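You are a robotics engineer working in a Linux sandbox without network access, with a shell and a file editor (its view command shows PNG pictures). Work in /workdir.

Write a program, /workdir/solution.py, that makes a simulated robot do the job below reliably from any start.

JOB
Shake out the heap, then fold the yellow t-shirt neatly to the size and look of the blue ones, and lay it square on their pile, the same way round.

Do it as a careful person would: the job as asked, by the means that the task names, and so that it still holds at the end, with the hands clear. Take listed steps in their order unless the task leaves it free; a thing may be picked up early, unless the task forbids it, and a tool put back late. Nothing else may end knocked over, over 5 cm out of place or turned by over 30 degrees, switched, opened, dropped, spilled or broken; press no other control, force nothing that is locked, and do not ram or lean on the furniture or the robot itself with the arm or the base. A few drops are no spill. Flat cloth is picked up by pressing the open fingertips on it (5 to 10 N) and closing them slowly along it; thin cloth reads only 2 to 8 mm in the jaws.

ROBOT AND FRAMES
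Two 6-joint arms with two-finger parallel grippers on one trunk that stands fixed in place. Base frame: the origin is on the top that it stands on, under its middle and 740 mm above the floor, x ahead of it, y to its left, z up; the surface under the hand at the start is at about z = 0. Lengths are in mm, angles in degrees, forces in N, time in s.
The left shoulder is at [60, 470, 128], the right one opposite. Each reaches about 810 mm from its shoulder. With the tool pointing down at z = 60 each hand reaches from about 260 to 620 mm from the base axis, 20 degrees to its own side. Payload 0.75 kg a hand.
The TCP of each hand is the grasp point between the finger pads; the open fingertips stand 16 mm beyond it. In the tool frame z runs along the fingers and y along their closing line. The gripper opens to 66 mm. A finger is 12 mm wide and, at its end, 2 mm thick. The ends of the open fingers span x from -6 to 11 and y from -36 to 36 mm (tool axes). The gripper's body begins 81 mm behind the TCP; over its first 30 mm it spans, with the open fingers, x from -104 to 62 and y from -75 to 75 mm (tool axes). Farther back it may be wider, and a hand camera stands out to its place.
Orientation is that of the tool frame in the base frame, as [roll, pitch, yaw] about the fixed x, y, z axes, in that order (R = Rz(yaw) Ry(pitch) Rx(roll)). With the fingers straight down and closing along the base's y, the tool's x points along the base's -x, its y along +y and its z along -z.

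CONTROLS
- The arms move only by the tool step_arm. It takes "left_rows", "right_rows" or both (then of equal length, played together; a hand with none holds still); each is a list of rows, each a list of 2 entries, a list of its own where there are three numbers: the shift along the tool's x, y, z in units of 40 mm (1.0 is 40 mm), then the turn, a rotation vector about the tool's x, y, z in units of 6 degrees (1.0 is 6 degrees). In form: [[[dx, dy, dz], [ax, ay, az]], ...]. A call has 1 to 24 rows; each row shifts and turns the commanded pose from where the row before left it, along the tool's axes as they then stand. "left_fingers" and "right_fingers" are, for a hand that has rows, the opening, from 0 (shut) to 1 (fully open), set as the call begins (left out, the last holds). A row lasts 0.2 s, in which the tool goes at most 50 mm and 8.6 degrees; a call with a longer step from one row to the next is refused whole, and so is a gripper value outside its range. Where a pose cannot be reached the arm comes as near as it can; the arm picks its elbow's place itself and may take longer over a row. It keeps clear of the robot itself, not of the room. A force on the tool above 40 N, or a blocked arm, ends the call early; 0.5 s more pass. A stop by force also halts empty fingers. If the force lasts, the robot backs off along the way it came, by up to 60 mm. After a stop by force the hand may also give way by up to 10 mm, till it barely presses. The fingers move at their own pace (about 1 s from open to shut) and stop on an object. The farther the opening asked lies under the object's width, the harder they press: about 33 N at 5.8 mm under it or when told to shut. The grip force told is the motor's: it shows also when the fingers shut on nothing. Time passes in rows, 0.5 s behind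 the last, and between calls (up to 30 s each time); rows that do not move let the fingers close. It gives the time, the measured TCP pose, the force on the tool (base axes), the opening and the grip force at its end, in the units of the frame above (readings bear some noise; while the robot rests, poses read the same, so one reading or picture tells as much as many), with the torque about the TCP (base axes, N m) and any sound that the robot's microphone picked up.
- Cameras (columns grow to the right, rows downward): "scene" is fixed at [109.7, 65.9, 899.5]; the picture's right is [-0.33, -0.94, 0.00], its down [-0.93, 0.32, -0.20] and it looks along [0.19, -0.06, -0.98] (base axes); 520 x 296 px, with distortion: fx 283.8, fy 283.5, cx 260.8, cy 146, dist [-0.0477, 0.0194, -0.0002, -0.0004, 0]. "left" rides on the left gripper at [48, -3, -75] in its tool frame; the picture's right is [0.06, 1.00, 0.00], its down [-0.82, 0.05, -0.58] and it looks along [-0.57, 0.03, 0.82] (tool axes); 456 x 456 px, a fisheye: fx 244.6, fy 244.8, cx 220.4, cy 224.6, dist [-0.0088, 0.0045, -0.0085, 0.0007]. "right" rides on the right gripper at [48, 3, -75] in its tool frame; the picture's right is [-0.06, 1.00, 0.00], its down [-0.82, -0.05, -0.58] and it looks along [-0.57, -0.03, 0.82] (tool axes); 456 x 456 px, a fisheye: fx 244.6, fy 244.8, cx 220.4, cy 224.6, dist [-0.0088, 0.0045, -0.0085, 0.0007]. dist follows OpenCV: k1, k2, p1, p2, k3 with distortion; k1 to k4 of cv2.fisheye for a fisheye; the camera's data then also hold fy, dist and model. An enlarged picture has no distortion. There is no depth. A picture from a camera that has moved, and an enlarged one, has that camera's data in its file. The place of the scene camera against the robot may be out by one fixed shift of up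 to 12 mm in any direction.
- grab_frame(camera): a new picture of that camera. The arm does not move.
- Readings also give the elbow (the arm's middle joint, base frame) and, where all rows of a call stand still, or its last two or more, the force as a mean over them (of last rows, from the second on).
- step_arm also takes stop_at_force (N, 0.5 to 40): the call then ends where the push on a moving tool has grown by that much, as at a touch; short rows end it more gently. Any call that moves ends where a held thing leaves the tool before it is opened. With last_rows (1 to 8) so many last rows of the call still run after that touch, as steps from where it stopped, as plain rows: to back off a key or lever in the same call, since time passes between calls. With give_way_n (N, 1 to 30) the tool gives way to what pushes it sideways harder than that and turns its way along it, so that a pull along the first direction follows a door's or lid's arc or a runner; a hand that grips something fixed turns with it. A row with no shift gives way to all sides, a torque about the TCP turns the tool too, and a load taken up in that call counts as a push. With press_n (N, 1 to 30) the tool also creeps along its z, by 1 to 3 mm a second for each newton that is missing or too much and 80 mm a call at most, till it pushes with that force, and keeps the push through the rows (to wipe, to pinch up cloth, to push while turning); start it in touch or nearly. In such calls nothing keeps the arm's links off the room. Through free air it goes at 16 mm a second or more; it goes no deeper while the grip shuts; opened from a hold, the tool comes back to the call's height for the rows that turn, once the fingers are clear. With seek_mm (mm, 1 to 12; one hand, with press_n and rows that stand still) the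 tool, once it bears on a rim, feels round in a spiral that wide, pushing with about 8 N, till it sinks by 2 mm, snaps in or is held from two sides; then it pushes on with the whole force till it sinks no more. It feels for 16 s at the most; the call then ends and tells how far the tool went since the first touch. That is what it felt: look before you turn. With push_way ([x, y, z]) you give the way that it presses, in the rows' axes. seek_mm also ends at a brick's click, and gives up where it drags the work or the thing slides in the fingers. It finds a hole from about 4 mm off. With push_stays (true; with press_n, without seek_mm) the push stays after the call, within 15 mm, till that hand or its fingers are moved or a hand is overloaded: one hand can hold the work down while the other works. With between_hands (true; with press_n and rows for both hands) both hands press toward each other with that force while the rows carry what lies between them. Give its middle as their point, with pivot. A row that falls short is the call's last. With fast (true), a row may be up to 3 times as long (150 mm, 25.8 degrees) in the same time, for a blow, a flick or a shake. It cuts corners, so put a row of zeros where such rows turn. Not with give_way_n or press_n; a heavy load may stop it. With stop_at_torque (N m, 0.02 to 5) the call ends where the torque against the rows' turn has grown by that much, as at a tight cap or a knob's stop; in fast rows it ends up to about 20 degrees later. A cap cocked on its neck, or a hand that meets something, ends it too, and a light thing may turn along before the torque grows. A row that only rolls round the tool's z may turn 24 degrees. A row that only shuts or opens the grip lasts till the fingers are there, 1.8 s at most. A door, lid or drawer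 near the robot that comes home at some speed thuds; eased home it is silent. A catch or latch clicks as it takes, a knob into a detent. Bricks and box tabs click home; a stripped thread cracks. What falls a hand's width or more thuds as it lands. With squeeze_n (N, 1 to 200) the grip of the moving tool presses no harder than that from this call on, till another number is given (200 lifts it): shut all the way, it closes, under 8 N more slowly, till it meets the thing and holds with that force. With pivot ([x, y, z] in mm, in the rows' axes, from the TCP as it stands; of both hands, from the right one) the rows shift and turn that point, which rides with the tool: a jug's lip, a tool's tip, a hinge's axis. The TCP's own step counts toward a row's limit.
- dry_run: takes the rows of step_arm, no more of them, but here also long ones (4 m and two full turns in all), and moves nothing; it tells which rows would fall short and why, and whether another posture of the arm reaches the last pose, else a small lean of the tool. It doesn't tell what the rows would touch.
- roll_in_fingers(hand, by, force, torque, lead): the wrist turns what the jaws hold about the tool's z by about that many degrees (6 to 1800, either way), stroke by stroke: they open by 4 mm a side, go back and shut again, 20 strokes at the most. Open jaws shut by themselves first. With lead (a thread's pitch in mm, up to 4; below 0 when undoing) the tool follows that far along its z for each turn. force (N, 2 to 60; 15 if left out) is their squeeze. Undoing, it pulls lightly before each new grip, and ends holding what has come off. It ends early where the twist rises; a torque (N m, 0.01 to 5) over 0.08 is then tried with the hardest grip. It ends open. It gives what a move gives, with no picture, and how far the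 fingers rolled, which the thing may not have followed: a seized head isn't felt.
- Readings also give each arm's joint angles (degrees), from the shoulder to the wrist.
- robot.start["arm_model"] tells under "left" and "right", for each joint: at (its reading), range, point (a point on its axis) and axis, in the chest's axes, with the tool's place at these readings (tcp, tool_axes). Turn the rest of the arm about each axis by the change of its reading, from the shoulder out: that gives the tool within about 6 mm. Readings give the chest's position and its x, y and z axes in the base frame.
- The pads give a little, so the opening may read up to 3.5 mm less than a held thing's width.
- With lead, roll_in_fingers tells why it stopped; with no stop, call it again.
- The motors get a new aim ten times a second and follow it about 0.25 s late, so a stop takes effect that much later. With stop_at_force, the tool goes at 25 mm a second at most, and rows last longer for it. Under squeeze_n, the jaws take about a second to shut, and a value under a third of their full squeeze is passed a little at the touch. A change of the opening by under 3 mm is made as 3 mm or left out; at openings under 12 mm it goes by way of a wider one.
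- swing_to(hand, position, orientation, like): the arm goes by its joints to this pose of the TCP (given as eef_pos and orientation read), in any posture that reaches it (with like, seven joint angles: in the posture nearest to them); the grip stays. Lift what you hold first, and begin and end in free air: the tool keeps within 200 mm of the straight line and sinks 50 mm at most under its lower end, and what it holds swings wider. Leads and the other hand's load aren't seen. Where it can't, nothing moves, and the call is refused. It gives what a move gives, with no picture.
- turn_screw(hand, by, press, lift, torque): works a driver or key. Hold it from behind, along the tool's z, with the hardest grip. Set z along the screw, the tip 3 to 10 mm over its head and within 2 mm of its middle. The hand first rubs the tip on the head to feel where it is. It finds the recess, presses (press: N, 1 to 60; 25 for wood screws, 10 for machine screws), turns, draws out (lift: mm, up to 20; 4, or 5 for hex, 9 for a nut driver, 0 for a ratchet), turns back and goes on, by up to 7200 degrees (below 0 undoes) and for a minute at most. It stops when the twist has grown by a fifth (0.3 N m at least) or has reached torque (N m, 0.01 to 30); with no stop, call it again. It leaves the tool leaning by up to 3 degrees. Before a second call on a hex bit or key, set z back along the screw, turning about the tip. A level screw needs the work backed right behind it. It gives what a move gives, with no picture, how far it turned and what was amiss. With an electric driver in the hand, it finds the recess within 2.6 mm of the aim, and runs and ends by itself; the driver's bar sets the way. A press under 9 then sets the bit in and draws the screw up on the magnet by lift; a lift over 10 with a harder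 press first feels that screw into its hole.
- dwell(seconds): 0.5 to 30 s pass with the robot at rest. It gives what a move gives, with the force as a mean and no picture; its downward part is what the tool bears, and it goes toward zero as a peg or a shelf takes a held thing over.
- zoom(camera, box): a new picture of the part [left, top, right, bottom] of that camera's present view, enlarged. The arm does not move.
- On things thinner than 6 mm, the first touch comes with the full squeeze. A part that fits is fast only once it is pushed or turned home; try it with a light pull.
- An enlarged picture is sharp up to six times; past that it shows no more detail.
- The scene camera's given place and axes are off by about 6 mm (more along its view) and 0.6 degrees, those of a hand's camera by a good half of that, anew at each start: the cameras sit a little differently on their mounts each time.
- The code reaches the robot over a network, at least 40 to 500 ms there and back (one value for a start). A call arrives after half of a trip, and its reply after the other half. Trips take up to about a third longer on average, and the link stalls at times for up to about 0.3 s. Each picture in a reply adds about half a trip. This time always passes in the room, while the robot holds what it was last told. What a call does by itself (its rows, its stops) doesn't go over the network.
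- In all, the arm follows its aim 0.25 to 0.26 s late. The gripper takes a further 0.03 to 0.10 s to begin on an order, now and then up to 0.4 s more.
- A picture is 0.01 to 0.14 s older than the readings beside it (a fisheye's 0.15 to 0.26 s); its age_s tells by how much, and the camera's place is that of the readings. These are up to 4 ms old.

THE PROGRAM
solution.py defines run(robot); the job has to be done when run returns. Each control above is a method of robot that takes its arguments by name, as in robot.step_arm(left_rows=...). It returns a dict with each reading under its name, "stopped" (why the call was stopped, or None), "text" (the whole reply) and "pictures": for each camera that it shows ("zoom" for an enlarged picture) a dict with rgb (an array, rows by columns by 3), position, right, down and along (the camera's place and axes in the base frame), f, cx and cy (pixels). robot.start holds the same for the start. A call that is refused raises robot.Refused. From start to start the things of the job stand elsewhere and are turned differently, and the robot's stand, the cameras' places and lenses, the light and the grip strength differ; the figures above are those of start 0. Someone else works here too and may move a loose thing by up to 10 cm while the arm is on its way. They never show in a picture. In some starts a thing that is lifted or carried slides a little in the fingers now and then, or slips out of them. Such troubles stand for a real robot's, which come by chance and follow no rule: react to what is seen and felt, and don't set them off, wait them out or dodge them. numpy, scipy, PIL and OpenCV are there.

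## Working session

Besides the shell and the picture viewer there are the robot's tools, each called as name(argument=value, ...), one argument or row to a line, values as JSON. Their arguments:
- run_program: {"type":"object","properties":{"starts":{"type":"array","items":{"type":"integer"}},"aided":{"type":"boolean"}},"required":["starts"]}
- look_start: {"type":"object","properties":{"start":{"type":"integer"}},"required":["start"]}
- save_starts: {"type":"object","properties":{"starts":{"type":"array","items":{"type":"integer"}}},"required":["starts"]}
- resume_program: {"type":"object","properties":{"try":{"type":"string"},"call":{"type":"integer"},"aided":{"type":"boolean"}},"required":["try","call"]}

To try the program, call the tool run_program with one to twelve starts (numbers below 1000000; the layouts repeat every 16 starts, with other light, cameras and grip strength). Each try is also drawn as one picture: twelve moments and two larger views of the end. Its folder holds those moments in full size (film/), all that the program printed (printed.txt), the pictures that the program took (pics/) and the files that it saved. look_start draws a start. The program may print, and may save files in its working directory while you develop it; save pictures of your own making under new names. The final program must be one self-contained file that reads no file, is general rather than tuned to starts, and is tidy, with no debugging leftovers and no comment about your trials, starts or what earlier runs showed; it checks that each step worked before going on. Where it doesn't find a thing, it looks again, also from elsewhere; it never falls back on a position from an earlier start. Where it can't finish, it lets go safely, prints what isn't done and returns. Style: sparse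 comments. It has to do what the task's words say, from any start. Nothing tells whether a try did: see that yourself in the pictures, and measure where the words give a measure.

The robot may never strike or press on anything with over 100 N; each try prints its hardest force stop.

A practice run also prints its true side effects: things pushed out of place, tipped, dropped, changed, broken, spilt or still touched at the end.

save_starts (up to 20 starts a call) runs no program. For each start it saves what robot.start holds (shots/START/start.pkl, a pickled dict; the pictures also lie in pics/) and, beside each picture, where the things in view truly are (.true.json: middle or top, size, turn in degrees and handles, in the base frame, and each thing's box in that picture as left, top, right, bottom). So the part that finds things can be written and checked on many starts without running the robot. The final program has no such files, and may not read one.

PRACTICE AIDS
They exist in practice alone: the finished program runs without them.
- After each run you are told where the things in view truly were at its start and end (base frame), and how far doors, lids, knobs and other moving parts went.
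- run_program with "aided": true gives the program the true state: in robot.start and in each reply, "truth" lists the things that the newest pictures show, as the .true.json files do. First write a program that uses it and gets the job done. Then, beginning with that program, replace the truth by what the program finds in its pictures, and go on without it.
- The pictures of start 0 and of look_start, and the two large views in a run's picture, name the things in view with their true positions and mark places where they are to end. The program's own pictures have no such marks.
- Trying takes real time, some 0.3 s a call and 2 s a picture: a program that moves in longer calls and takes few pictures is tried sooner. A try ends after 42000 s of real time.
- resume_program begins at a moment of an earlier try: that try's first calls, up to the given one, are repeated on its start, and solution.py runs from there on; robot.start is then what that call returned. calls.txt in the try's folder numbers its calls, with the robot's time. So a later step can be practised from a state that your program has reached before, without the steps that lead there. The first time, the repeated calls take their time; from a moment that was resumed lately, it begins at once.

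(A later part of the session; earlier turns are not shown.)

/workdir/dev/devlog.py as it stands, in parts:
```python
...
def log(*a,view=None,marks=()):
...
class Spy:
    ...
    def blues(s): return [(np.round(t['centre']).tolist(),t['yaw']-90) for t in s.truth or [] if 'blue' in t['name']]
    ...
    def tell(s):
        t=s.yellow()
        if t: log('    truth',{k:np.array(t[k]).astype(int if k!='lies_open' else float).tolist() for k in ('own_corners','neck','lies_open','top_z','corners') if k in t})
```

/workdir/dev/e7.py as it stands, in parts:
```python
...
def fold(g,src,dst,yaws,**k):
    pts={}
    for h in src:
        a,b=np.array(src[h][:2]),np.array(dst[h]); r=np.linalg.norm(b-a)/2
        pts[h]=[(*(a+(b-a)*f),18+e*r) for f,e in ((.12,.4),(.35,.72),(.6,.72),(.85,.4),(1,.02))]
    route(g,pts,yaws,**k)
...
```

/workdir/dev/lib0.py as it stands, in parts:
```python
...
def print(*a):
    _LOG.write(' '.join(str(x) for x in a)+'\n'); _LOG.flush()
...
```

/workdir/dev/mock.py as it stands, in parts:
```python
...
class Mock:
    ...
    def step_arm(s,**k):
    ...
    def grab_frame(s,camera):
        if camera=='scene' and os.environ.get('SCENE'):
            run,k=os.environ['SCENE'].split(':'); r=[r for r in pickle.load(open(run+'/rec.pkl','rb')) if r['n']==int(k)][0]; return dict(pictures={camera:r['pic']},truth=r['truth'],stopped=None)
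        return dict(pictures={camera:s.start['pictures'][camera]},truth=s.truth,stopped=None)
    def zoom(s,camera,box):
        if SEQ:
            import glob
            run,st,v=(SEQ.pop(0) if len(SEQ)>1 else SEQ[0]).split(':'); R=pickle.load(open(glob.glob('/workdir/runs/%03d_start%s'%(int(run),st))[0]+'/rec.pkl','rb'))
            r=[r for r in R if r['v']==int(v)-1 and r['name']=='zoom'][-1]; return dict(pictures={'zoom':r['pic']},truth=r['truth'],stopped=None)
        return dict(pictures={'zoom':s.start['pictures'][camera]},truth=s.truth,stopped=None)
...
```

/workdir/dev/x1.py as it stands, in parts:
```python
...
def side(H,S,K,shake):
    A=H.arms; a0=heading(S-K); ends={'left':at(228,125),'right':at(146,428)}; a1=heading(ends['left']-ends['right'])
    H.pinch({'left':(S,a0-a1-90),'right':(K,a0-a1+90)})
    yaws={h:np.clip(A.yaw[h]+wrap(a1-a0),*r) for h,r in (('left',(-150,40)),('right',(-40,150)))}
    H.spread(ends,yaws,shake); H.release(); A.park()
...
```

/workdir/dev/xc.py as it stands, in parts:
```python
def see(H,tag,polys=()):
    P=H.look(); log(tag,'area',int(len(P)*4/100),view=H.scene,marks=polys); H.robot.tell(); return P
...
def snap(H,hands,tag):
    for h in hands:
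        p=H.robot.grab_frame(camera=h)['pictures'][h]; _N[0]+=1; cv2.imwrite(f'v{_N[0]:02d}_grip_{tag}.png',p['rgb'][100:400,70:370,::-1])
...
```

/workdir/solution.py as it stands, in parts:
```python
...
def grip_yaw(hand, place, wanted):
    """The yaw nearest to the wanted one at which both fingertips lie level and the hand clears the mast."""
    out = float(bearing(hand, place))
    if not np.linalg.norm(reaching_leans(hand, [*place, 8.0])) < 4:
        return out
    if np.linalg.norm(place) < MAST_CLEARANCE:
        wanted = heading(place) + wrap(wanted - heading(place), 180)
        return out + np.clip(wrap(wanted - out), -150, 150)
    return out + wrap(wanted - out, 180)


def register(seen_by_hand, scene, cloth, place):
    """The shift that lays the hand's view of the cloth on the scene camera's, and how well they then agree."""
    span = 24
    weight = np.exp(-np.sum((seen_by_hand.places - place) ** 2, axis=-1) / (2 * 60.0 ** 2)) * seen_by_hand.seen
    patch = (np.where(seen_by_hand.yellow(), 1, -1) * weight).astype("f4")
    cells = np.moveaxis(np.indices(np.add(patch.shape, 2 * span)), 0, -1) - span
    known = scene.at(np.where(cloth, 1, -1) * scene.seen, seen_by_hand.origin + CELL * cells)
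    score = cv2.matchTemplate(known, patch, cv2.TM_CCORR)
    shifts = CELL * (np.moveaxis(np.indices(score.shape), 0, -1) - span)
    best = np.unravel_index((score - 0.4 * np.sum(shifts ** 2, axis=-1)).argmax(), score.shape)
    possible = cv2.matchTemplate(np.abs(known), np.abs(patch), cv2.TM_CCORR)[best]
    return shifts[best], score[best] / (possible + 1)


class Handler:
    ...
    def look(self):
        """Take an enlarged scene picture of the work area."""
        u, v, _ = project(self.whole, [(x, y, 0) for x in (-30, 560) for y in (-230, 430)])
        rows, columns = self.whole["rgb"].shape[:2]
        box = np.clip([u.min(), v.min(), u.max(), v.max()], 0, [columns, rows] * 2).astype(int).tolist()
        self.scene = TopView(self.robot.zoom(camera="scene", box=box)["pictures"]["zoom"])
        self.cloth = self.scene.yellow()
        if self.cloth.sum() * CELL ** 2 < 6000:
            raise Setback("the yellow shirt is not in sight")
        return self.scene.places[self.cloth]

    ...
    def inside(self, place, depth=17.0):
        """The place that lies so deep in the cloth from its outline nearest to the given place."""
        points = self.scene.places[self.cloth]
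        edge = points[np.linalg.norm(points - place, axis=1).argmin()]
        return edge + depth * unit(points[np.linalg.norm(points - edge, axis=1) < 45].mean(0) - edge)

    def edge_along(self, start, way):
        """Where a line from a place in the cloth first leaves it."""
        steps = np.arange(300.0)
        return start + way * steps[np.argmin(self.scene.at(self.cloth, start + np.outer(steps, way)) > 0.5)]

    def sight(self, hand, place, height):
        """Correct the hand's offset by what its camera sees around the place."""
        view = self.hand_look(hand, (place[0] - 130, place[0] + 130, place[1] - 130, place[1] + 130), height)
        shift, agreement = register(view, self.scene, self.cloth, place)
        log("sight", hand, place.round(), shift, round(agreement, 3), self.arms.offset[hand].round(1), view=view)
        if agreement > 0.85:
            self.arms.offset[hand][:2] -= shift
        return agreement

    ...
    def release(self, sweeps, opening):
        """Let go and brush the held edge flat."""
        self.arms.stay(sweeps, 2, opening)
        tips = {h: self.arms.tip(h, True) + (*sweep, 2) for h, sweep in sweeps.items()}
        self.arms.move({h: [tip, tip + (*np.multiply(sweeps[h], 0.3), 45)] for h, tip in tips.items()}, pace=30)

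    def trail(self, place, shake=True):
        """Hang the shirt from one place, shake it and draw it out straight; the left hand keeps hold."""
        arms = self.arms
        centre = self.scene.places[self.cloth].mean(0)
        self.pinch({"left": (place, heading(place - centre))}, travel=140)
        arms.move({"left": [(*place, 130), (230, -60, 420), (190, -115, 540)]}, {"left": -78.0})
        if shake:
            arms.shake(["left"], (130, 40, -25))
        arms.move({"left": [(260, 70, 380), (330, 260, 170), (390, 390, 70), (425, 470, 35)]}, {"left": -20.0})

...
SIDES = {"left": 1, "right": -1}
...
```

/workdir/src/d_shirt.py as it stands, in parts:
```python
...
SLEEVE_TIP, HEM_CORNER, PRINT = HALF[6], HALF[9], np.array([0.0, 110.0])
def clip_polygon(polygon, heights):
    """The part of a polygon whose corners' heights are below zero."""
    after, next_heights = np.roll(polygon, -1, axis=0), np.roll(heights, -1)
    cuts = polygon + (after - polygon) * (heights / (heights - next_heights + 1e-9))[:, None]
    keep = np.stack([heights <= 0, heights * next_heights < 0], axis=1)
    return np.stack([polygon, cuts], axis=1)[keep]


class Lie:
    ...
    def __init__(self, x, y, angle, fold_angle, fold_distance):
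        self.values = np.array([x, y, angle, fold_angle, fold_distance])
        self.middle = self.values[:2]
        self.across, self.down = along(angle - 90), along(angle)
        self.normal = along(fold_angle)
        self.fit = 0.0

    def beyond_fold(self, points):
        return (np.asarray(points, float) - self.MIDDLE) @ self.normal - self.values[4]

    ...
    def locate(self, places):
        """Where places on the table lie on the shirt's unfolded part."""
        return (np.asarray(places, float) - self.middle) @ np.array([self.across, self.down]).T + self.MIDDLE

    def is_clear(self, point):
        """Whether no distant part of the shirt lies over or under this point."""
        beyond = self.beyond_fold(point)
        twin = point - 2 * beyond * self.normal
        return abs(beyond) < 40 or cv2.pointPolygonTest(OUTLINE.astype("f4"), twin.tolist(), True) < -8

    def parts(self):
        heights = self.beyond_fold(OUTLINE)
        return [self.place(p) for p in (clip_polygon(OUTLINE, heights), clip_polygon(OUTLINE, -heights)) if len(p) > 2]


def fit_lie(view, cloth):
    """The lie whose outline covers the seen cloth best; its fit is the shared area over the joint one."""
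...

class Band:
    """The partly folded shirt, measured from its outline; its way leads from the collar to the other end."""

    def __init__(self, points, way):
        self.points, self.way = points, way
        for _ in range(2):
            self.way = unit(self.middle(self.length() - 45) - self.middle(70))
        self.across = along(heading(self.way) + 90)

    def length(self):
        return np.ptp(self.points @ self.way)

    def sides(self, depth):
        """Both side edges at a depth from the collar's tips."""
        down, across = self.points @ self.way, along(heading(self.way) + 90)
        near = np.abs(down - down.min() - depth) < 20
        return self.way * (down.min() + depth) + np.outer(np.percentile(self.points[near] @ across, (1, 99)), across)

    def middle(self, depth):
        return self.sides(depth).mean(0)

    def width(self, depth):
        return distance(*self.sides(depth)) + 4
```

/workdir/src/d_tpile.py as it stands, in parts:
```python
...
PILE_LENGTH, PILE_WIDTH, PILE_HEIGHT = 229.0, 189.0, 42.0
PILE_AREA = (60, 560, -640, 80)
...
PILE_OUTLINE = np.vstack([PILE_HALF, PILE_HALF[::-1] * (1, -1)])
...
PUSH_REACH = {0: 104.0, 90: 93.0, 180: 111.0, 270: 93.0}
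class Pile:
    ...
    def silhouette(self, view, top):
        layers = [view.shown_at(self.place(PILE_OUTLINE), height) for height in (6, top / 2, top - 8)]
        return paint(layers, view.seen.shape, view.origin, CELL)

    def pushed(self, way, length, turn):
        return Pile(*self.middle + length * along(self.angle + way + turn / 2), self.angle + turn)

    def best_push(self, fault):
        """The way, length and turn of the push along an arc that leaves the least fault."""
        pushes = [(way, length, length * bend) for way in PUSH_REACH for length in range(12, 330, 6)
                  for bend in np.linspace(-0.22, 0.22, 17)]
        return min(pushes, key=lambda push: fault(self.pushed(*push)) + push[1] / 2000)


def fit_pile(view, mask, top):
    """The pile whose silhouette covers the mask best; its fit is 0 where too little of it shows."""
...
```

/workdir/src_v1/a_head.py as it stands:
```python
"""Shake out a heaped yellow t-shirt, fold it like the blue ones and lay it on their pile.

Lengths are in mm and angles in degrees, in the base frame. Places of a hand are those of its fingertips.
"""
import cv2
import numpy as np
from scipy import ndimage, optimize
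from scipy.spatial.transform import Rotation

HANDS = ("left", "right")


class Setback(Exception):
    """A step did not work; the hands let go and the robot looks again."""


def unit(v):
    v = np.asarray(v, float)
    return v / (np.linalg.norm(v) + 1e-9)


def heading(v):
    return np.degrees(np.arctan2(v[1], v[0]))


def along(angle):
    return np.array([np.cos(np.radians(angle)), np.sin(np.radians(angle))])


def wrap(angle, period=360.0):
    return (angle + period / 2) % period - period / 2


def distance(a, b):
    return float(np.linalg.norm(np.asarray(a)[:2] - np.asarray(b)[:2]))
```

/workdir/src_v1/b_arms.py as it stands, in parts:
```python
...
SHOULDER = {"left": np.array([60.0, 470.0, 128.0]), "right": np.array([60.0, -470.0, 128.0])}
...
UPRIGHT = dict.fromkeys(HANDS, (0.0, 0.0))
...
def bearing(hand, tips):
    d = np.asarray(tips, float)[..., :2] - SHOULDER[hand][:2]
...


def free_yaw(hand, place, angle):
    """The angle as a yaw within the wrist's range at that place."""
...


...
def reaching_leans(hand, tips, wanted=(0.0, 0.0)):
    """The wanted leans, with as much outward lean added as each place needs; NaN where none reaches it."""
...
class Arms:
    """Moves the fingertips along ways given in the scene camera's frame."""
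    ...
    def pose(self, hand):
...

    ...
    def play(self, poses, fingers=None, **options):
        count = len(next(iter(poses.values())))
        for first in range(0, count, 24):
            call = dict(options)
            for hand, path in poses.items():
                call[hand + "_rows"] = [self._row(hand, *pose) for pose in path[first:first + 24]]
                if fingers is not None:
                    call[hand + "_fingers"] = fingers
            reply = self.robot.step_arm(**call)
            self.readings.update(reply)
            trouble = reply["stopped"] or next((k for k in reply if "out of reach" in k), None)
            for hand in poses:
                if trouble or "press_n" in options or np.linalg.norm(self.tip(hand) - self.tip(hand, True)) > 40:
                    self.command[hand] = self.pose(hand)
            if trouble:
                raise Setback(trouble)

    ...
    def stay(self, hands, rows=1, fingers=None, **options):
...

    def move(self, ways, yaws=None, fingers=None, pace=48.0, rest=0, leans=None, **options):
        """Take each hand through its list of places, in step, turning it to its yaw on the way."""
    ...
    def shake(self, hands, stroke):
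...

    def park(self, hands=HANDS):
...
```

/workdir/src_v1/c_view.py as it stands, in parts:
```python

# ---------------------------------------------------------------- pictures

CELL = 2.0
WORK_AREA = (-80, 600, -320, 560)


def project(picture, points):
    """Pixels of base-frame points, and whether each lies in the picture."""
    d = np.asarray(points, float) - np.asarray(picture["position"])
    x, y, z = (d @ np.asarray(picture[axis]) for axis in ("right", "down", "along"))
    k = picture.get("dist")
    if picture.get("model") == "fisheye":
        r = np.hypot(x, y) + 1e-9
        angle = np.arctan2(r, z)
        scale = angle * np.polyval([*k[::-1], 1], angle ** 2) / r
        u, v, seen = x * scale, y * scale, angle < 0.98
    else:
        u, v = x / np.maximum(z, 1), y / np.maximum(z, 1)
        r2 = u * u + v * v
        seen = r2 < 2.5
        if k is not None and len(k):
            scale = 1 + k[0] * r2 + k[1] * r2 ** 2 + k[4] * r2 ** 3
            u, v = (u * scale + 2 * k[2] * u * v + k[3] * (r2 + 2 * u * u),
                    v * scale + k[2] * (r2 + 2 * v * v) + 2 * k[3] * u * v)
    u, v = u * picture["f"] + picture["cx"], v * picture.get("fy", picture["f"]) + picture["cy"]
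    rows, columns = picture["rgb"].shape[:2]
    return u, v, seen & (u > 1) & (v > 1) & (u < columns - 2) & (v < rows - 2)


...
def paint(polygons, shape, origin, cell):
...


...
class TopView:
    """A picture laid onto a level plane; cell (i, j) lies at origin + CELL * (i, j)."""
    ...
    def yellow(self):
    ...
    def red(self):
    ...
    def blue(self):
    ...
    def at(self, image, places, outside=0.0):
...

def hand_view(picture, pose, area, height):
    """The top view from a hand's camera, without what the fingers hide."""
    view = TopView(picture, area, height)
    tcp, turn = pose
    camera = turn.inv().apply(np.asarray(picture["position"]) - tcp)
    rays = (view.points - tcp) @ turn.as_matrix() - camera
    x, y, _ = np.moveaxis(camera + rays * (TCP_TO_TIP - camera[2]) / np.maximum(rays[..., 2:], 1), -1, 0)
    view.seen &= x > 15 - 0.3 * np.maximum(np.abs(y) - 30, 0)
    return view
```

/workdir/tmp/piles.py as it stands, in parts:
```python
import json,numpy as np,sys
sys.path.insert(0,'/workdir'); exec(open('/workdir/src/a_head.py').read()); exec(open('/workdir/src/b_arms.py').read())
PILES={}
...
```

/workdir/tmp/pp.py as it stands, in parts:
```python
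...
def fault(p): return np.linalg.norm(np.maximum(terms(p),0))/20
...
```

```bash
cd /workdir; python3 - <<'E'
p='src/a_head.py'; s=open(p).read()
s=s.replace('''    """A step did not work; the hands let go and the robot looks again."""
''','''    """A step did not work; the hands let go and the robot looks again."""


class Miss(Setback):
    """A grip did not come about, and the shirt lies undisturbed."""
''')
open(p,'w').write(s)

p='src/b_arms.py'; s=open(p).read()
s=s.replace('''            reply = self.robot.step_arm(**call)
            self.readings.update(reply)
''','''            try:
                reply = self.robot.step_arm(**call)
            except self.robot.Refused as refusal:
                reply = {"stopped": f"refused: {refusal}"}
            self.readings.update(reply)
''')
open(p,'w').write(s)

p='src/d_shirt.py'; s=open(p).read()
i=s.index('class Band:')
s=s[:i]+'''class Band:
    """The partly folded shirt, measured from its outline; its way leads from the collar to the other end."""

    def __init__(self, points, way):
        self.points, self.way = points, way
        for _ in range(2):
            self.way = unit(self.middle(self.length() - 45) - self.middle(70))

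    def length(self):
        return np.ptp(self.points @ self.way)

    def sides(self, depth, span=20):
        """Both side edges at a depth from the collar's tips."""
        down, across = self.points @ self.way, along(heading(self.way) + 90)
        near = np.abs(down - down.min() - depth) < span
        if not near.any():
            raise Setback("the shirt is not folded into a band")
        return self.way * (down.min() + depth) + np.outer(np.percentile(self.points[near] @ across, (1, 99)), across)

    def middle(self, depth):
        return self.sides(depth).mean(0)

    def width(self, depth):
        return distance(*self.sides(depth)) + 4

    def bulge(self):
        """How far anything sticks out beyond the straight run of either side."""
        depths = np.arange(55, self.length() - 25, 8)
        edges = np.array([self.sides(d, 5) for d in depths]) @ along(heading(self.way) + 90) * (-1, 1)
        rests = [edge - stats.theilslopes(edge, depths)[0] * depths for edge in edges.T]
        return max(rest.max() - np.median(rest) for rest in rests)
'''
open(p,'w').write(s)
p='src/a_head.py'; s=open(p).read()
s=s.replace('ndimage, optimize','ndimage, optimize, stats'); open(p,'w').write(s)
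E
cat > src/e_hands.py <<'E'


# ---------------------------------------------------------------- handling cloth

OPENING = 0.6
PRESS, LIGHT_PRESS = 6.0, 3.0
HOVER = 34.0
MAST_CLEARANCE = 165.0


def can_reach(hand, place):
    return 205 < distance(place, SHOULDER[hand]) < 700 and np.linalg.norm(place) > 115 and 60 < place[0] < 490


def grip_yaw(hand, place, wanted):
    """The yaw nearest to the wanted one at which both fingertips lie level and the hand clears the mast."""
    out = float(bearing(hand, place))
    if not np.linalg.norm(reaching_leans(hand, [*place, 8.0])) < 4:
        return out
    if np.linalg.norm(place) < MAST_CLEARANCE:
        wanted = heading(place) + wrap(wanted - heading(place), 180)
        return out + np.clip(wrap(wanted - out), -150, 150)
    return out + wrap(wanted - out, 180)


def register(seen_by_hand, scene, cloth, place):
    """The shift that lays the hand's view of the cloth on the scene camera's, and how well they then agree."""
    span = 24
    weight = np.exp(-np.sum((seen_by_hand.places - place) ** 2, axis=-1) / (2 * 60.0 ** 2)) * seen_by_hand.seen
    patch = (np.where(seen_by_hand.yellow(), 1, -1) * weight).astype("f4")
    cells = np.moveaxis(np.indices(np.add(patch.shape, 2 * span)), 0, -1) - span
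    known = scene.at(np.where(cloth, 1, -1) * scene.seen, seen_by_hand.origin + CELL * cells)
    score = cv2.matchTemplate(known, patch, cv2.TM_CCORR)
    shifts = CELL * (np.moveaxis(np.indices(score.shape), 0, -1) - span)
    best = np.unravel_index((score - 0.4 * np.sum(shifts ** 2, axis=-1)).argmax(), score.shape)
    possible = cv2.matchTemplate(np.abs(known), np.abs(patch), cv2.TM_CCORR)[best]
    return shifts[best], score[best] / (possible + 1)


def has_moved(before, after):
    """Whether a mask now covers much that lay well outside it."""
    return np.count_nonzero(after & (ndimage.distance_transform_edt(~before) * CELL > 10)) * CELL ** 2 > 1200


class Handler:
    """Looks at the shirt, pinches it and lets it go."""

    def __init__(self, robot):
        self.robot = robot
        self.arms = Arms(robot)
        self.scene = self.cloth = None
        self.whole = robot.grab_frame(camera="scene")["pictures"]["scene"]
        for hand in HANDS:
            self.arms.offset[hand][2] = 3.0

    def scene_view(self, area=WORK_AREA, height=4.0):
        """The top view from an enlarged scene picture of the area."""
        u, v, _ = project(self.whole, [(x, y, height) for x in area[:2] for y in area[2:]])
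        rows, columns = self.whole["rgb"].shape[:2]
        box = np.clip([u.min(), v.min(), u.max(), v.max()], 0, [columns, rows] * 2).astype(int).tolist()
        return TopView(self.robot.zoom(camera="scene", box=box)["pictures"]["zoom"], area, height)

    def hand_view(self, hand, area, height):
        picture = dict(self.robot.grab_frame(camera=hand)["pictures"][hand])
        picture["position"] = np.asarray(picture["position"]) - self.arms.offset[hand]
        tcp, turn = self.arms.pose(hand)
        return view_past_fingers(picture, tcp - self.arms.offset[hand], turn, area, height)

    def wide_view(self, hand, place, area, height):
        """The scene camera's top view, completed by what a hand sees from high above a place."""
        self.arms.move({hand: [(*place, 300)]}, {hand: 0.0}, leans=UPRIGHT, rest=2)
        extra = self.hand_view(hand, area, height)
        self.arms.park([hand])
        view = self.scene_view(area, height)
        view.rgb[~view.seen] = extra.rgb[~view.seen]
        view.seen |= extra.seen
        return view

    def look(self, height=4.0):
        """Find the yellow shirt; gives the places that it covers."""
        self.scene = self.scene_view(height=height)
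        for place in ((250, 250), (420, 300)):
            if self.scene.yellow().sum() * CELL ** 2 < 9000 and self.arms.width("left") > 12:
                self.scene = self.wide_view("left", place, WORK_AREA, height)
        self.cloth = self.scene.yellow()
        if self.cloth.sum() * CELL ** 2 < 6000:
            raise Setback("the yellow shirt is not in sight")
        return self.scene.places[self.cloth]

    def complete(self, outlines):
        """Take the shirt to lie within these outlines wherever the scene camera cannot see."""
        self.cloth |= paint(outlines, self.cloth.shape, self.scene.origin, CELL) & ~self.scene.seen
        self.scene.seen[:] = True
        return self.scene.places[self.cloth]

    def inside(self, place, depth=17.0):
        """The place that lies so deep in the cloth from its outline nearest to the given place."""
        points = self.scene.places[self.cloth]
        edge = points[np.linalg.norm(points - place, axis=1).argmin()]
        return edge + depth * unit(points[np.linalg.norm(points - edge, axis=1) < 45].mean(0) - edge)

    def edge_along(self, start, way):
        """Where a line from a place in the cloth first leaves it."""
        steps = np.arange(300.0)
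        return start + way * steps[np.argmin(self.scene.at(self.cloth, start + np.outer(steps, way)) > 0.5)]

    def sight(self, hand, place, height):
        """Correct the hand's offset by what its camera sees around the place."""
        view = self.hand_view(hand, around(place, 130), height)
        shift, agreement = register(view, self.scene, self.cloth, place)
        log("sight", hand, place.round(), shift, round(agreement, 3), self.arms.offset[hand].round(1), view=view)
        if agreement < 0.9 or np.linalg.norm(shift) > 14:
            if has_moved(self.cloth, self.scene_view(height=self.scene.height).yellow()):
                raise Miss("the shirt has been moved")
        if agreement > 0.85:
            self.arms.offset[hand][:2] -= shift

    def pinch(self, grips, opening=OPENING, floor=0.0, height=0.0, travel=100.0, leans=None, shifts=None):
        """Pinch cloth of some height on a firm floor; grips gives each hand's place and wanted yaw."""
        arms, ways, yaws = self.arms, {}, {}
        for hand, (place, wanted) in grips.items():
            yaws[hand] = wanted if leans else grip_yaw(hand, place, wanted)
            behind = place + 20 * along(yaws[hand])
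            x, y, z = arms.tip(hand)
            ways[hand] = [(x, y, max(z, floor + travel - 30)), (*behind, floor + travel),
                          (*behind, floor + height + HOVER)]
        arms.move(ways, yaws, opening, rest=1, leans=leans or UPRIGHT)
        for hand, (place, _) in grips.items():
            self.sight(hand, place, floor + height + 4)
        aims = {h: grips[h][0] + (arms.tip(h, True) - arms.tip(h))[:2] for h in grips}
        arms.move({h: [(*aim, floor + height + 24), (*aim, floor + height / 4 + 9)] for h, aim in aims.items()}, pace=25)
        self.press(list(grips), LIGHT_PRESS if leans else PRESS)
        if not floor + height:
            for hand in grips:
                arms.offset[hand][2] += np.clip(arms.tip(hand)[2], -8, 8) / 2
        self.close(shifts or dict.fromkeys(grips, (0.0, 0.0)), LIGHT_PRESS if shifts else PRESS)
        self.check_hold(grips, Miss)

    def clamp(self, edges, inward, yaws, leans, bite, floor, height):
        """Close on all layers at an edge, the outer finger sweeping in beneath them."""
        opening = bite + 14
        grips = {h: (place + inward * (bite - opening / 2), yaws[h]) for h, place in edges.items()}
        self.pinch(grips, opening / 66, floor, height, leans=leans, shifts=dict.fromkeys(edges, inward * opening / 2))

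    def press(self, hands, push):
        arms = self.arms
        for rows in (4, 3, 3, 4):
            before = {h: arms.tip(h)[2] for h in hands}
            arms.stay(hands, rows, press_n=push)
            if all(arms.readings[h + "_force"][2] > push + 2 or before[h] - arms.tip(h)[2] < 2 for h in hands):
                return

    def close(self, shifts, push):
        arms = self.arms
        try:
            arms.play({h: [(arms.command[h][0] + np.r_[np.multiply(shift, part), 0], arms.command[h][1])
                           for part in (0.3, 0.6, 0.85, 1, 1)] for h, shift in shifts.items()}, 0.0, press_n=push)
        except Setback:
            arms.stay(list(shifts), 4, 0.0)

    def holds(self, hand):
        return 1.0 < self.arms.width(hand) < 14

    def check_hold(self, hands, trouble=Setback):
        for hand in hands:
            if not self.holds(hand):
                raise trouble(f"the {hand} hand holds no cloth")

    def release(self, sweeps, opening):
        """Let go and brush the held edge flat."""
        self.check_hold(sweeps)
        self.arms.stay(sweeps, 2, opening)
        tips = {h: self.arms.tip(h, True) + (*sweep, 2) for h, sweep in sweeps.items()}
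        self.arms.move({h: [tip, tip + (*np.multiply(sweeps[h], 0.3), 45)] for h, tip in tips.items()}, pace=30)

    def let_go(self, hands=HANDS):
        """Set down on the table whatever the hands hold, open them and draw them back."""
        arms = self.arms
        for _ in range(4):
            try:
                tips = {h: arms.tip(h) for h in hands if self.holds(h)}
                if any(tip[2] > 90 or tip[0] > 490 for tip in tips.values()):
                    arms.park([h for h in hands if h not in tips])
                    shift = (290, 60) - np.mean(list(tips.values()), axis=0)[:2]
                    arms.move({h: [(*tip[:2] + shift, z) for z in (max(tip[2], 200), 70)] for h, tip in tips.items()})
                arms.stay(hands, 2, OPENING)
                return arms.park(hands)
            except Setback as trouble:
                print("While letting go:", trouble)

    def persist(self, step, hands=HANDS):
        """Carry out a step, anew where its grip misses."""
        for _ in range(3):
            try:
                return step()
            except Miss as miss:
                print("Gripping again:", miss)
                self.let_go(hands)
        raise Setback("the grip missed three times")
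E
cat > src/e_open.py <<'E'


# ---------------------------------------------------------------- opening the shirt out

# Points of the shirt's outline, each with the way that the outline faces there.
SHOULDER_SEAM = ((138, 49), (0.5, -0.87))
MID_SLEEVE = ((190, 80), (0.55, -0.83))
HEM_TIP = (HEM_CORNER, (0.71, 0.71))
# The lines by which the shirt is held: along its side, and along a side's fold.
SIDE_LINE = np.array([(130, 64), (145, 425)], float)
FOLD_LINE = np.array([(97, 45), (70, 423)], float)


class Opener(Handler):
    """Shakes the heap out and lays the shirt face down, collar to the left, its near side folded in."""

    hem_line = -135.0

    def open_out(self):
        lays_in_a_row = 0
        for _ in range(12):
            lie = self.lie()
            flat = lie.fit > 0.935 and self.far_side_is_flat(lie)
            face_up = self.shows_print(lie)
            log("lie", lie.values.round(), round(lie.fit, 3), flat, face_up, view=self.scene, marks=lie.parts()); self.robot.tell()
            if flat and not face_up and np.abs(lie.beyond_fold(FOLD_LINE * (-lie.far, 1))).max() < 17:
                return lie
            grips = self.side_grips(lie) if lie.fit > 0.78 and lays_in_a_row < 4 else None
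            try:
                if flat and face_up:
                    self.lay_by_fold(lie)
                elif grips:
                    self.lay_by(grips, SIDE_LINE, 262, shake=lie.fit < 0.935)
                else:
                    self.shake_out(lie)
                lays_in_a_row = lays_in_a_row + 1 if grips else 0
            except Setback as trouble:
                print("Looking again:", trouble); log("SETBACK", trouble)
                self.let_go()
        raise Setback("the shirt does not lie open")

    def lie(self):
        self.look()
        lie = fit_lie(self.scene, self.cloth)
        if lie.fit > 0.85:
            self.complete(lie.parts())
        return lie

    def shows_print(self, lie):
        near = np.linalg.norm(self.scene.places - lie.place(PRINT), axis=-1) < 65
        return np.count_nonzero(self.scene.red() & self.cloth & near) * CELL ** 2 > 60

    @staticmethod
    def far_side_is_flat(lie):
        points = np.array([(-40, 10), (-40, 437), SLEEVE_TIP, HEM_CORNER]) * (lie.far, 1)
        return lie.down[1] < -0.9 and lie.beyond_fold(points).max() < 8

    def find(self, lie, feature, sign):
        """Where to pinch a feature on one side of the shirt, or None where it does not lie free."""
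        point, outward = np.multiply(feature, (sign, 1))
        place = lie.place(point)
        outward = unit(lie.place(point + outward) - place)
        steps = self.scene.places[self.cloth] - place
        steps = steps[np.linalg.norm(steps, axis=1) < 70]
        if not len(steps) or not lie.is_clear(point):
            return None
        step = steps[(steps @ outward - (steps @ along(heading(outward) + 90)) ** 2 / 70).argmax()]
        return self.inside(place + step) if np.linalg.norm(step) < 58 else None

    def side_grips(self, lie):
        """A shoulder for the left hand and the hem's corner below it for the right, or None."""
        for sign in sorted((1, -1), key=lambda s: -lie.place(SIDE_LINE * (s, 1))[:, 0].sum()):
            grips = {"left": self.find(lie, SHOULDER_SEAM, sign), "right": self.find(lie, HEM_TIP, sign)}
            if all(place is not None and can_reach(h, place) for h, place in grips.items()):
                arm_lines = [np.linspace(SHOULDER[h][:2], grips[h], 20) for h in HANDS]
                if np.linalg.norm(arm_lines[0][:, None] - arm_lines[1], axis=-1).min() > 200:
                    return grips
        return None

    def protrusion(self):
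        """The tip of what sticks out farthest from the bulk of the cloth, within the left hand's reach."""
        bulk = ndimage.distance_transform_edt(self.cloth) * CELL
        out = ndimage.distance_transform_edt(bulk < min(45, 0.8 * bulk.max()))[self.cloth]
        for tip in self.scene.places[self.cloth][np.argsort(-out)][::10]:
            if can_reach("left", tip):
                return self.inside(tip)
        raise Setback("the shirt lies out of reach")

    def shake_out(self, lie):
        """Hang the shirt from a sleeve, then from there and its farthest corner, and lay it down."""
        sleeves = [self.find(lie, MID_SLEEVE, sign) for sign in (1, -1)] if lie.fit > 0.78 else []
        sleeves = [place for place in sleeves if place is not None and can_reach("left", place)]
        self.trail(max(sleeves, key=lambda place: place[0]) if sleeves else self.protrusion())
        span = self.persist(self.take_far_end, ["right"])
        if span:
            slant = np.clip((span - 400) * 1.4, 0, 130)
            self.spread({"left": (110 + slant, np.sqrt(span ** 2 - slant ** 2) - 120), "right": (110, -120)},
                        {"left": -60.0, "right": 70.0}, shake=True)
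        else:
            self.let_go()

    def trail(self, place, floor=0.0):
        """Hang the shirt from one place, shake it and draw it out straight; the left hand keeps hold."""
        arms = self.arms
        centre = self.scene.places[self.cloth].mean(0)
        self.pinch({"left": (place, heading(place - centre))}, floor=floor, travel=140)
        arms.move({"left": [(*place, floor + 130), (230, -60, 420), (190, -115, 540)]}, {"left": -78.0})
        arms.shake(["left"], (130, 40, -25))
        arms.move({"left": [(260, 70, 380), (330, 260, 170), (390, 390, 70), (425, 470, 35)]}, {"left": -20.0})
        self.check_hold(["left"])

    def take_far_end(self):
        """Pinch the trailed shirt's free end; gives the span between the hands, or 0 where it is still bunched."""
        points, held = self.look(), self.arms.tip("left")[:2]
        end = self.inside(points[np.linalg.norm(points - held, axis=1).argmax()])
        log("rope", end.round(), round(distance(held, end)), view=self.scene, marks=[end]); self.robot.tell()
        if distance(held, end) < 370 or not can_reach("right", end):
            return 0
        self.pinch({"right": (end, heading(held - end))})
        return min(distance(held, end), 505)

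    def lay_by_fold(self, lie):
        """Turn the shirt face down by its far fold line, so that the side beyond it falls onto the back."""
        top, hem = lie.place(FOLD_LINE * (lie.far, 1))
        self.lay_by({"left": self.edge_along(top + 25 * lie.down, -lie.down) + 17 * lie.down,
                     "right": self.edge_along(hem - 25 * lie.down, lie.down) - 14 * lie.down}, FOLD_LINE, 246, False)

    def lay_by(self, grips, line, middle, shake):
        """Hold the shirt by a line from shoulder to hem and lay it out with its middle at that distance ahead."""
        way = heading(grips["right"] - grips["left"])
        log("lay", grips, round(distance(*grips.values())), view=self.scene, marks=list(grips.values()))
        self.pinch({h: (place, way) for h, place in grips.items()})
        span = np.clip(distance(*grips.values()) - distance(*line), 0, 12) + line[1, 1] - line[0, 1] - 4
        ends = {"left": np.array([middle - line[0, 0], self.hem_line + span]),
                "right": np.array([middle - line[1, 0], self.hem_line])}
        turn = wrap(heading(ends["right"] - ends["left"]) - way)
        self.spread(ends, {h: self.arms.yaw[h] + turn for h in HANDS}, shake)

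    def spread(self, ends, yaws, shake):
        """Hang the shirt between the hands, beyond the table's edge, and draw it back over the edge to the ends."""
        arms = self.arms
        rise, near = (ends["right"][0] - ends["left"][0]) / 2, (ends["right"][0] + ends["left"][0]) / 2

        def way(*stations):
            return {h: [(x + (ends[h][0] - near) * (1 - up), ends[h][1], z + sign * rise * up)
                        for x, z, up in stations] for h, sign in SIDES.items()}

        lift = way((440, 300, 0.7), (490, 430, 1))
        arms.move({h: [arms.tip(h) + (0, 0, 70)] + lift[h] for h in HANDS}, yaws)
        if shake:
            arms.shake(HANDS, (-120, 0, -20))
        self.check_hold(HANDS)
        arms.move(way((600, 380, 1), (610, 270, 1), (540, 170, 0.7), (near + 190, 75, 0.2), (near + 60, 25, 0),
                      (near, 11, 0)))
        self.release(dict.fromkeys(HANDS, (-22, 0)), 0.35)
        arms.park()
E
cat > src/f_fold.py <<'E'


# ---------------------------------------------------------------- folding

# The strip tapers, so that its sides overlap at the hem and stay tucked in.
STRIP_WIDTHS = ((70, 192.0), (400, 145.0))
COLLAR_LINE = 190.0


class Folder(Opener):
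    """Folds the face-down shirt into a packet."""

    def fold_far_side(self):
        """Turn the far sleeve and side onto the back; gives the outline that the strip should have."""
        arms, lie = self.arms, self.open_out()
        out, down = lie.across * lie.far, lie.down
        line = []
        for depth, width in STRIP_WIDTHS:
            middle = lie.place((0, depth))
            line.append(middle + out * np.clip(width - distance(middle, self.edge_along(middle, -out)), 56, 108))
        normal = along(heading(line[1] - line[0]) + 90)

        cuff, sleeve = 0.79 * down - 0.61 * out, 0.61 * down + 0.79 * out
        tip = self.inside(lie.place(SLEEVE_TIP * (lie.far, 1)), 0)
        places = {"left": self.edge_along(tip - 24 * sleeve + 20 * cuff, -cuff) + 2 * cuff,
                  "right": self.edge_along(lie.place((lie.far * 100, 420)), out) - 2 * out}
        shifts = {"left": 14 * cuff, "right": -14 * out}
        self.pinch({h: (places[h], heading(shifts[h]) + 90) for h in HANDS}, 0.45, shifts=shifts)

        ways = {}
        for hand, slack in (("left", 20), ("right", 12)):
            start, across = arms.tip(hand)[:2], 2 * (places[hand] + shifts[hand] - line[0]) @ normal - slack
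            end = places[hand] + shifts[hand] - normal * across
            ways[hand] = [(*start + (end - start) * k, 16 + 0.425 * across * z)
                          for k, z in ((0.1, 0.5), (0.35, 1), (0.62, 1), (0.87, 0.52), (1, 0))]
        arms.move(ways, {"left": arms.yaw["left"] - 104, "right": arms.yaw["right"]}, pace=36)
        self.release({"left": -25 * (0.79 * down + 0.61 * out), "right": -25 * out}, 0.35)
        arms.park()
        body = lie.parts()[0]
        return clip_polygon(body, (body - line[0]) @ normal)

    def fold_hem(self, outline):
        """Draw the strip into the right hand's reach and turn its hem up to the collar."""
        arms = self.arms
        self.look()
        strip = Band(self.complete([outline]), np.array([0.0, -1.0]))
        log("strip", round(strip.length()), [round(strip.width(t)) for t in (70, 220, 400)], round(strip.bulge(), 1), view=self.scene); self.robot.tell()
        if strip.length() < 415 or strip.bulge() > 15 or any(abs(strip.width(d) + 5 - w) > 18 for d, w in STRIP_WIDTHS):
            raise Setback("the sides are not folded neatly")

        down = strip.way
        self.clamp({"right": self.edge_along(strip.middle(390), down)}, -down,
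                   {"right": wrap(heading(down) + 90) + 180}, {"right": -12 * down}, 30, 0, 3)
        start = arms.tip("right")[:2]
        top = np.array([max(start[0], 275), start[1] + 62 - max(strip.middle(16)[1] - COLLAR_LINE, 20)])
        arms.move({"right": [(*start + (top - start) * k, z) for k, z in ((0.2, 60), (0.5, 120), (1, 180))]}, pace=30)

        points = self.look()
        chest = Band(points[points @ down < np.min(points @ down) + 220], down).middle(70)
        down = unit(top - chest)
        target = self.edge_along(chest, -down) + 20 * down
        log("dragged", target.round(), round(heading(down)), view=self.scene, marks=[target])
        arms.move({"right": [(*top + (target - top) * k, z)
                             for k, z in ((0.3, 175), (0.55, 150), (0.8, 95), (0.95, 48), (1, 22))]},
                  {"right": arms.yaw["right"] + wrap(heading(down) - heading(strip.way))}, leans=UPRIGHT, pace=30)
        self.release({"right": -26 * down}, 0.4)
        arms.park()

    def packet(self):
        packet = Band(self.look(), np.array([0.0, -1.0]))
        log("half", round(packet.length()), [round(packet.width(t)) for t in (70, packet.length() - 40)], round(packet.bulge(), 1), round(heading(packet.way)), view=self.scene); self.robot.tell()
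        if abs(packet.length() - 226) > 20 or not 150 < packet.width(packet.length() - 40) < 200:
            raise Setback("the hem is not folded up neatly")
        return packet
E
cat > src/g_stack.py <<'E'


# ---------------------------------------------------------------- stacking

SPLAY = 27.0
PACKET_TOP = PILE_HEIGHT + 12


def reach_fault(pile, corners):
    """How far the pile is from where both hands reach over it, clear of the mast and of the packet's corners."""
    far, near = pile.place((95, 60)), pile.place((-105, 60))
    excess = (distance(far, SHOULDER["left"]) - 660, distance(near, SHOULDER["left"]) - 660,
              145 - (near + 98 * pile.side)[0], PILE_WIDTH / 2 + 50 - pile.locate(corners)[:, 1].min(),
              pile.middle[0] - 335, 2 * (abs(pile.angle - 5) - 15))
    return np.linalg.norm(np.maximum(excess, 0)) / 22


def place_fault(pile, home):
    return np.linalg.norm([*pile.middle - home.middle, 2.2 * wrap(pile.angle - home.angle)]) / 27


class Stacker(Folder):
    """Slides the pile to where both hands reach it, lays the packet on it and slides it back."""

    home = None

    def find_pile(self, covered=False):
        def fit(view):
            pile = fit_pile(view, view.blue() | (view.yellow() & covered), PILE_HEIGHT + 22 * covered)
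            if covered:
                pile.turn_to(wrap(pile.angle, 180))
            log("pile", pile.middle.round(), round(pile.angle), round(pile.fit, 3), round(pile.share_seen, 2), self.robot.blues(), view=view, marks=[pile.place(PILE_OUTLINE)])
            return pile

        pile = fit(self.scene_view(PILE_AREA, 34.0))
        for place in ((370, -380), (400, -250)):
            if pile.fit < 0.8 or pile.share_seen < 0.6:
                pile = fit(self.wide_view("right", place, PILE_AREA, 34.0))
        if pile.fit < 0.7:
            raise Setback("the pile of blue shirts is not in sight")
        return pile

    def push_pile(self, pile, way, length, turn):
        """Slide the pile along an arc with the right hand's open fingertips against its lowest shirt."""
        arms = self.arms
        touch = np.radians(turn) / length * 86 ** 2 * along(way - 90) - PUSH_REACH[way] * along(way)
        track = [pile.pushed(way, length * k, turn * k).place(touch) for k in np.linspace(0, 1, 7)]
        first, last = along(pile.angle + way), along(pile.angle + way + turn)
        start = track[0] - 38 * first
        yaw = free_yaw("right", track[3], heading(-first - last)) - turn / 2
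        log("push", way, length, round(turn))
        arms.move({"right": [(*start, 140), (*start, 100)]}, {"right": yaw}, 1.0, leans={"right": first * 28})
        self.check_pile(pile)
        arms.move({"right": [(*start, 9), (*track[0] - 10 * first, 6)]}, pace=30)
        arms.move({"right": [(*place, 6) for place in track[1:]]}, {"right": yaw + turn}, leans={"right": last * 28},
                  pace=24)
        arms.move({"right": [(*track[-1] - 18 * last, 10), (*track[-1] - 34 * last, 140)]})
        arms.park()

    def check_pile(self, pile):
        view = self.scene_view(PILE_AREA, 34.0)
        if has_moved(ndimage.binary_dilation(pile.silhouette(view, PILE_HEIGHT), iterations=7), view.blue()):
            raise Miss("the pile has been moved")

    def shift_pile(self, fault, covered=False):
        """Push the pile until its fault is small; gives its pose."""
        for _ in range(6):
            pile = self.find_pile(covered)
            if fault(pile) < 1:
                return pile
            first = self.home is None
            self.home = self.home or pile
            try:
                self.push_pile(pile, *pile.best_push(fault))
            except Setback as trouble:
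                print("Pushing again:", trouble); log("SETBACK", trouble)
                if first and isinstance(trouble, Miss):
                    self.home = None
                self.let_go()
        raise Setback("the pile cannot be slid into place")

    def return_pile(self, covered):
        if self.home:
            self.shift_pile(lambda pile: place_fault(pile, self.home), covered)
            self.home = None

    def stack(self):
        """Turn the packet face up onto the pile; gives the pile's pose."""
        packet = self.packet()
        corners = packet.sides(packet.length() - 20) + 20 * packet.way
        pile = self.shift_pile(lambda p: reach_fault(p, corners))
        packet = self.packet()
        self.carry(packet, heading(-packet.way), 0, pile, (0, 0))
        return pile

    def carry(self, packet, first, floor, pile, correction):
        """Lift the packet by the corners of its fold, facing one way at first, and draw it onto the pile."""
        arms, down, length = self.arms, packet.way, packet.length()
        middle, half = packet.middle(length - 40), packet.width(length - 40) / 2 - 20
        last = first + wrap(pile.angle - first)

        def splay(angle, tilt=0.0):
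            return {h: along(angle - 90 * sign) * SPLAY - down * tilt for h, sign in SIDES.items()}

        def both(stations):
            return {h: [(*place + along(angle + 90) * sign * half, z) for place, angle, z in stations]
                    for h, sign in SIDES.items()}

        edges = {h: self.edge_along(way[0][:2], down) for h, way in both([(middle, first, 0)]).items()}
        self.clamp(edges, -down, dict.fromkeys(HANDS, first - 90), splay(first, 12), 32, floor, 8)
        snap(self, HANDS, "fold")
        held, hang = np.mean([arms.tip(h)[:2] for h in HANDS], axis=0), length - 22
        high, end = PILE_HEIGHT + hang + 26, np.array([length / 2 - 13, 0]) + correction
        arms.move(both([(held - down * k, first, z) for k, z in ((5, floor + 60), (25, floor + 0.7 * hang), (55, high))]),
                  leans=splay(first), pace=36)
        start, above = held - down * 55, pile.place(end - (hang + 2, 0))
        arms.move(both([(start + (above - start) * k, first + (last - first) * k, high)
                        for k in np.linspace(0.2, 1, 5)]), dict.fromkeys(HANDS, last - 90),
                  leans=splay(last), pace=36, rest=3)
        self.check_hold(HANDS)
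        self.check_pile(pile); self.robot.tell()
        arms.move(both([(pile.place(end - (hang * k, 0)), last, PILE_HEIGHT + 8 + hang * z)
                        for k, z in ((0.98, 0.97), (0.79, 0.92), (0.56, 0.78), (0.29, 0.52), (0.07, 0.2), (0, 0.03))]),
                  pace=26)
        self.release(dict.fromkeys(HANDS, 26 * pile.ahead), 0.45)
        arms.move({h: [arms.tip(h, True) + (-40, 90 * sign, 60)] for h, sign in SIDES.items()})
        arms.park()
E
python3 - <<'E'
p='/workdir/src/c_view.py'; s=open(p).read()
s=s.replace('''WORK_AREA = (-80, 600, -320, 560)
''','''WORK_AREA = (-20, 580, -320, 500)


def around(place, half):
    return place[0] - half, place[0] + half, place[1] - half, place[1] + half
''')
s=s.replace('def hand_view(picture, pose, area, height):','def view_past_fingers(picture, tcp, turn, area, height):').replace('    tcp, turn = pose\n','')
open(p,'w').write(s)
p='/workdir/src/a_head.py'; s=open(p).read()
s=s.replace('HANDS = ("left", "right")\n','HANDS = ("left", "right")\nSIDES = {"left": 1, "right": -1}\n'); open(p,'w').write(s)
p='/workdir/src/d_shirt.py'; s=open(p).read()
s=s.replace('''        self.normal = along(fold_angle)
''','''        self.normal = along(fold_angle)
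        self.far = 1 if self.across[0] > 0 else -1
'''); open(p,'w').write(s)
E
```

```text
(no output)
```

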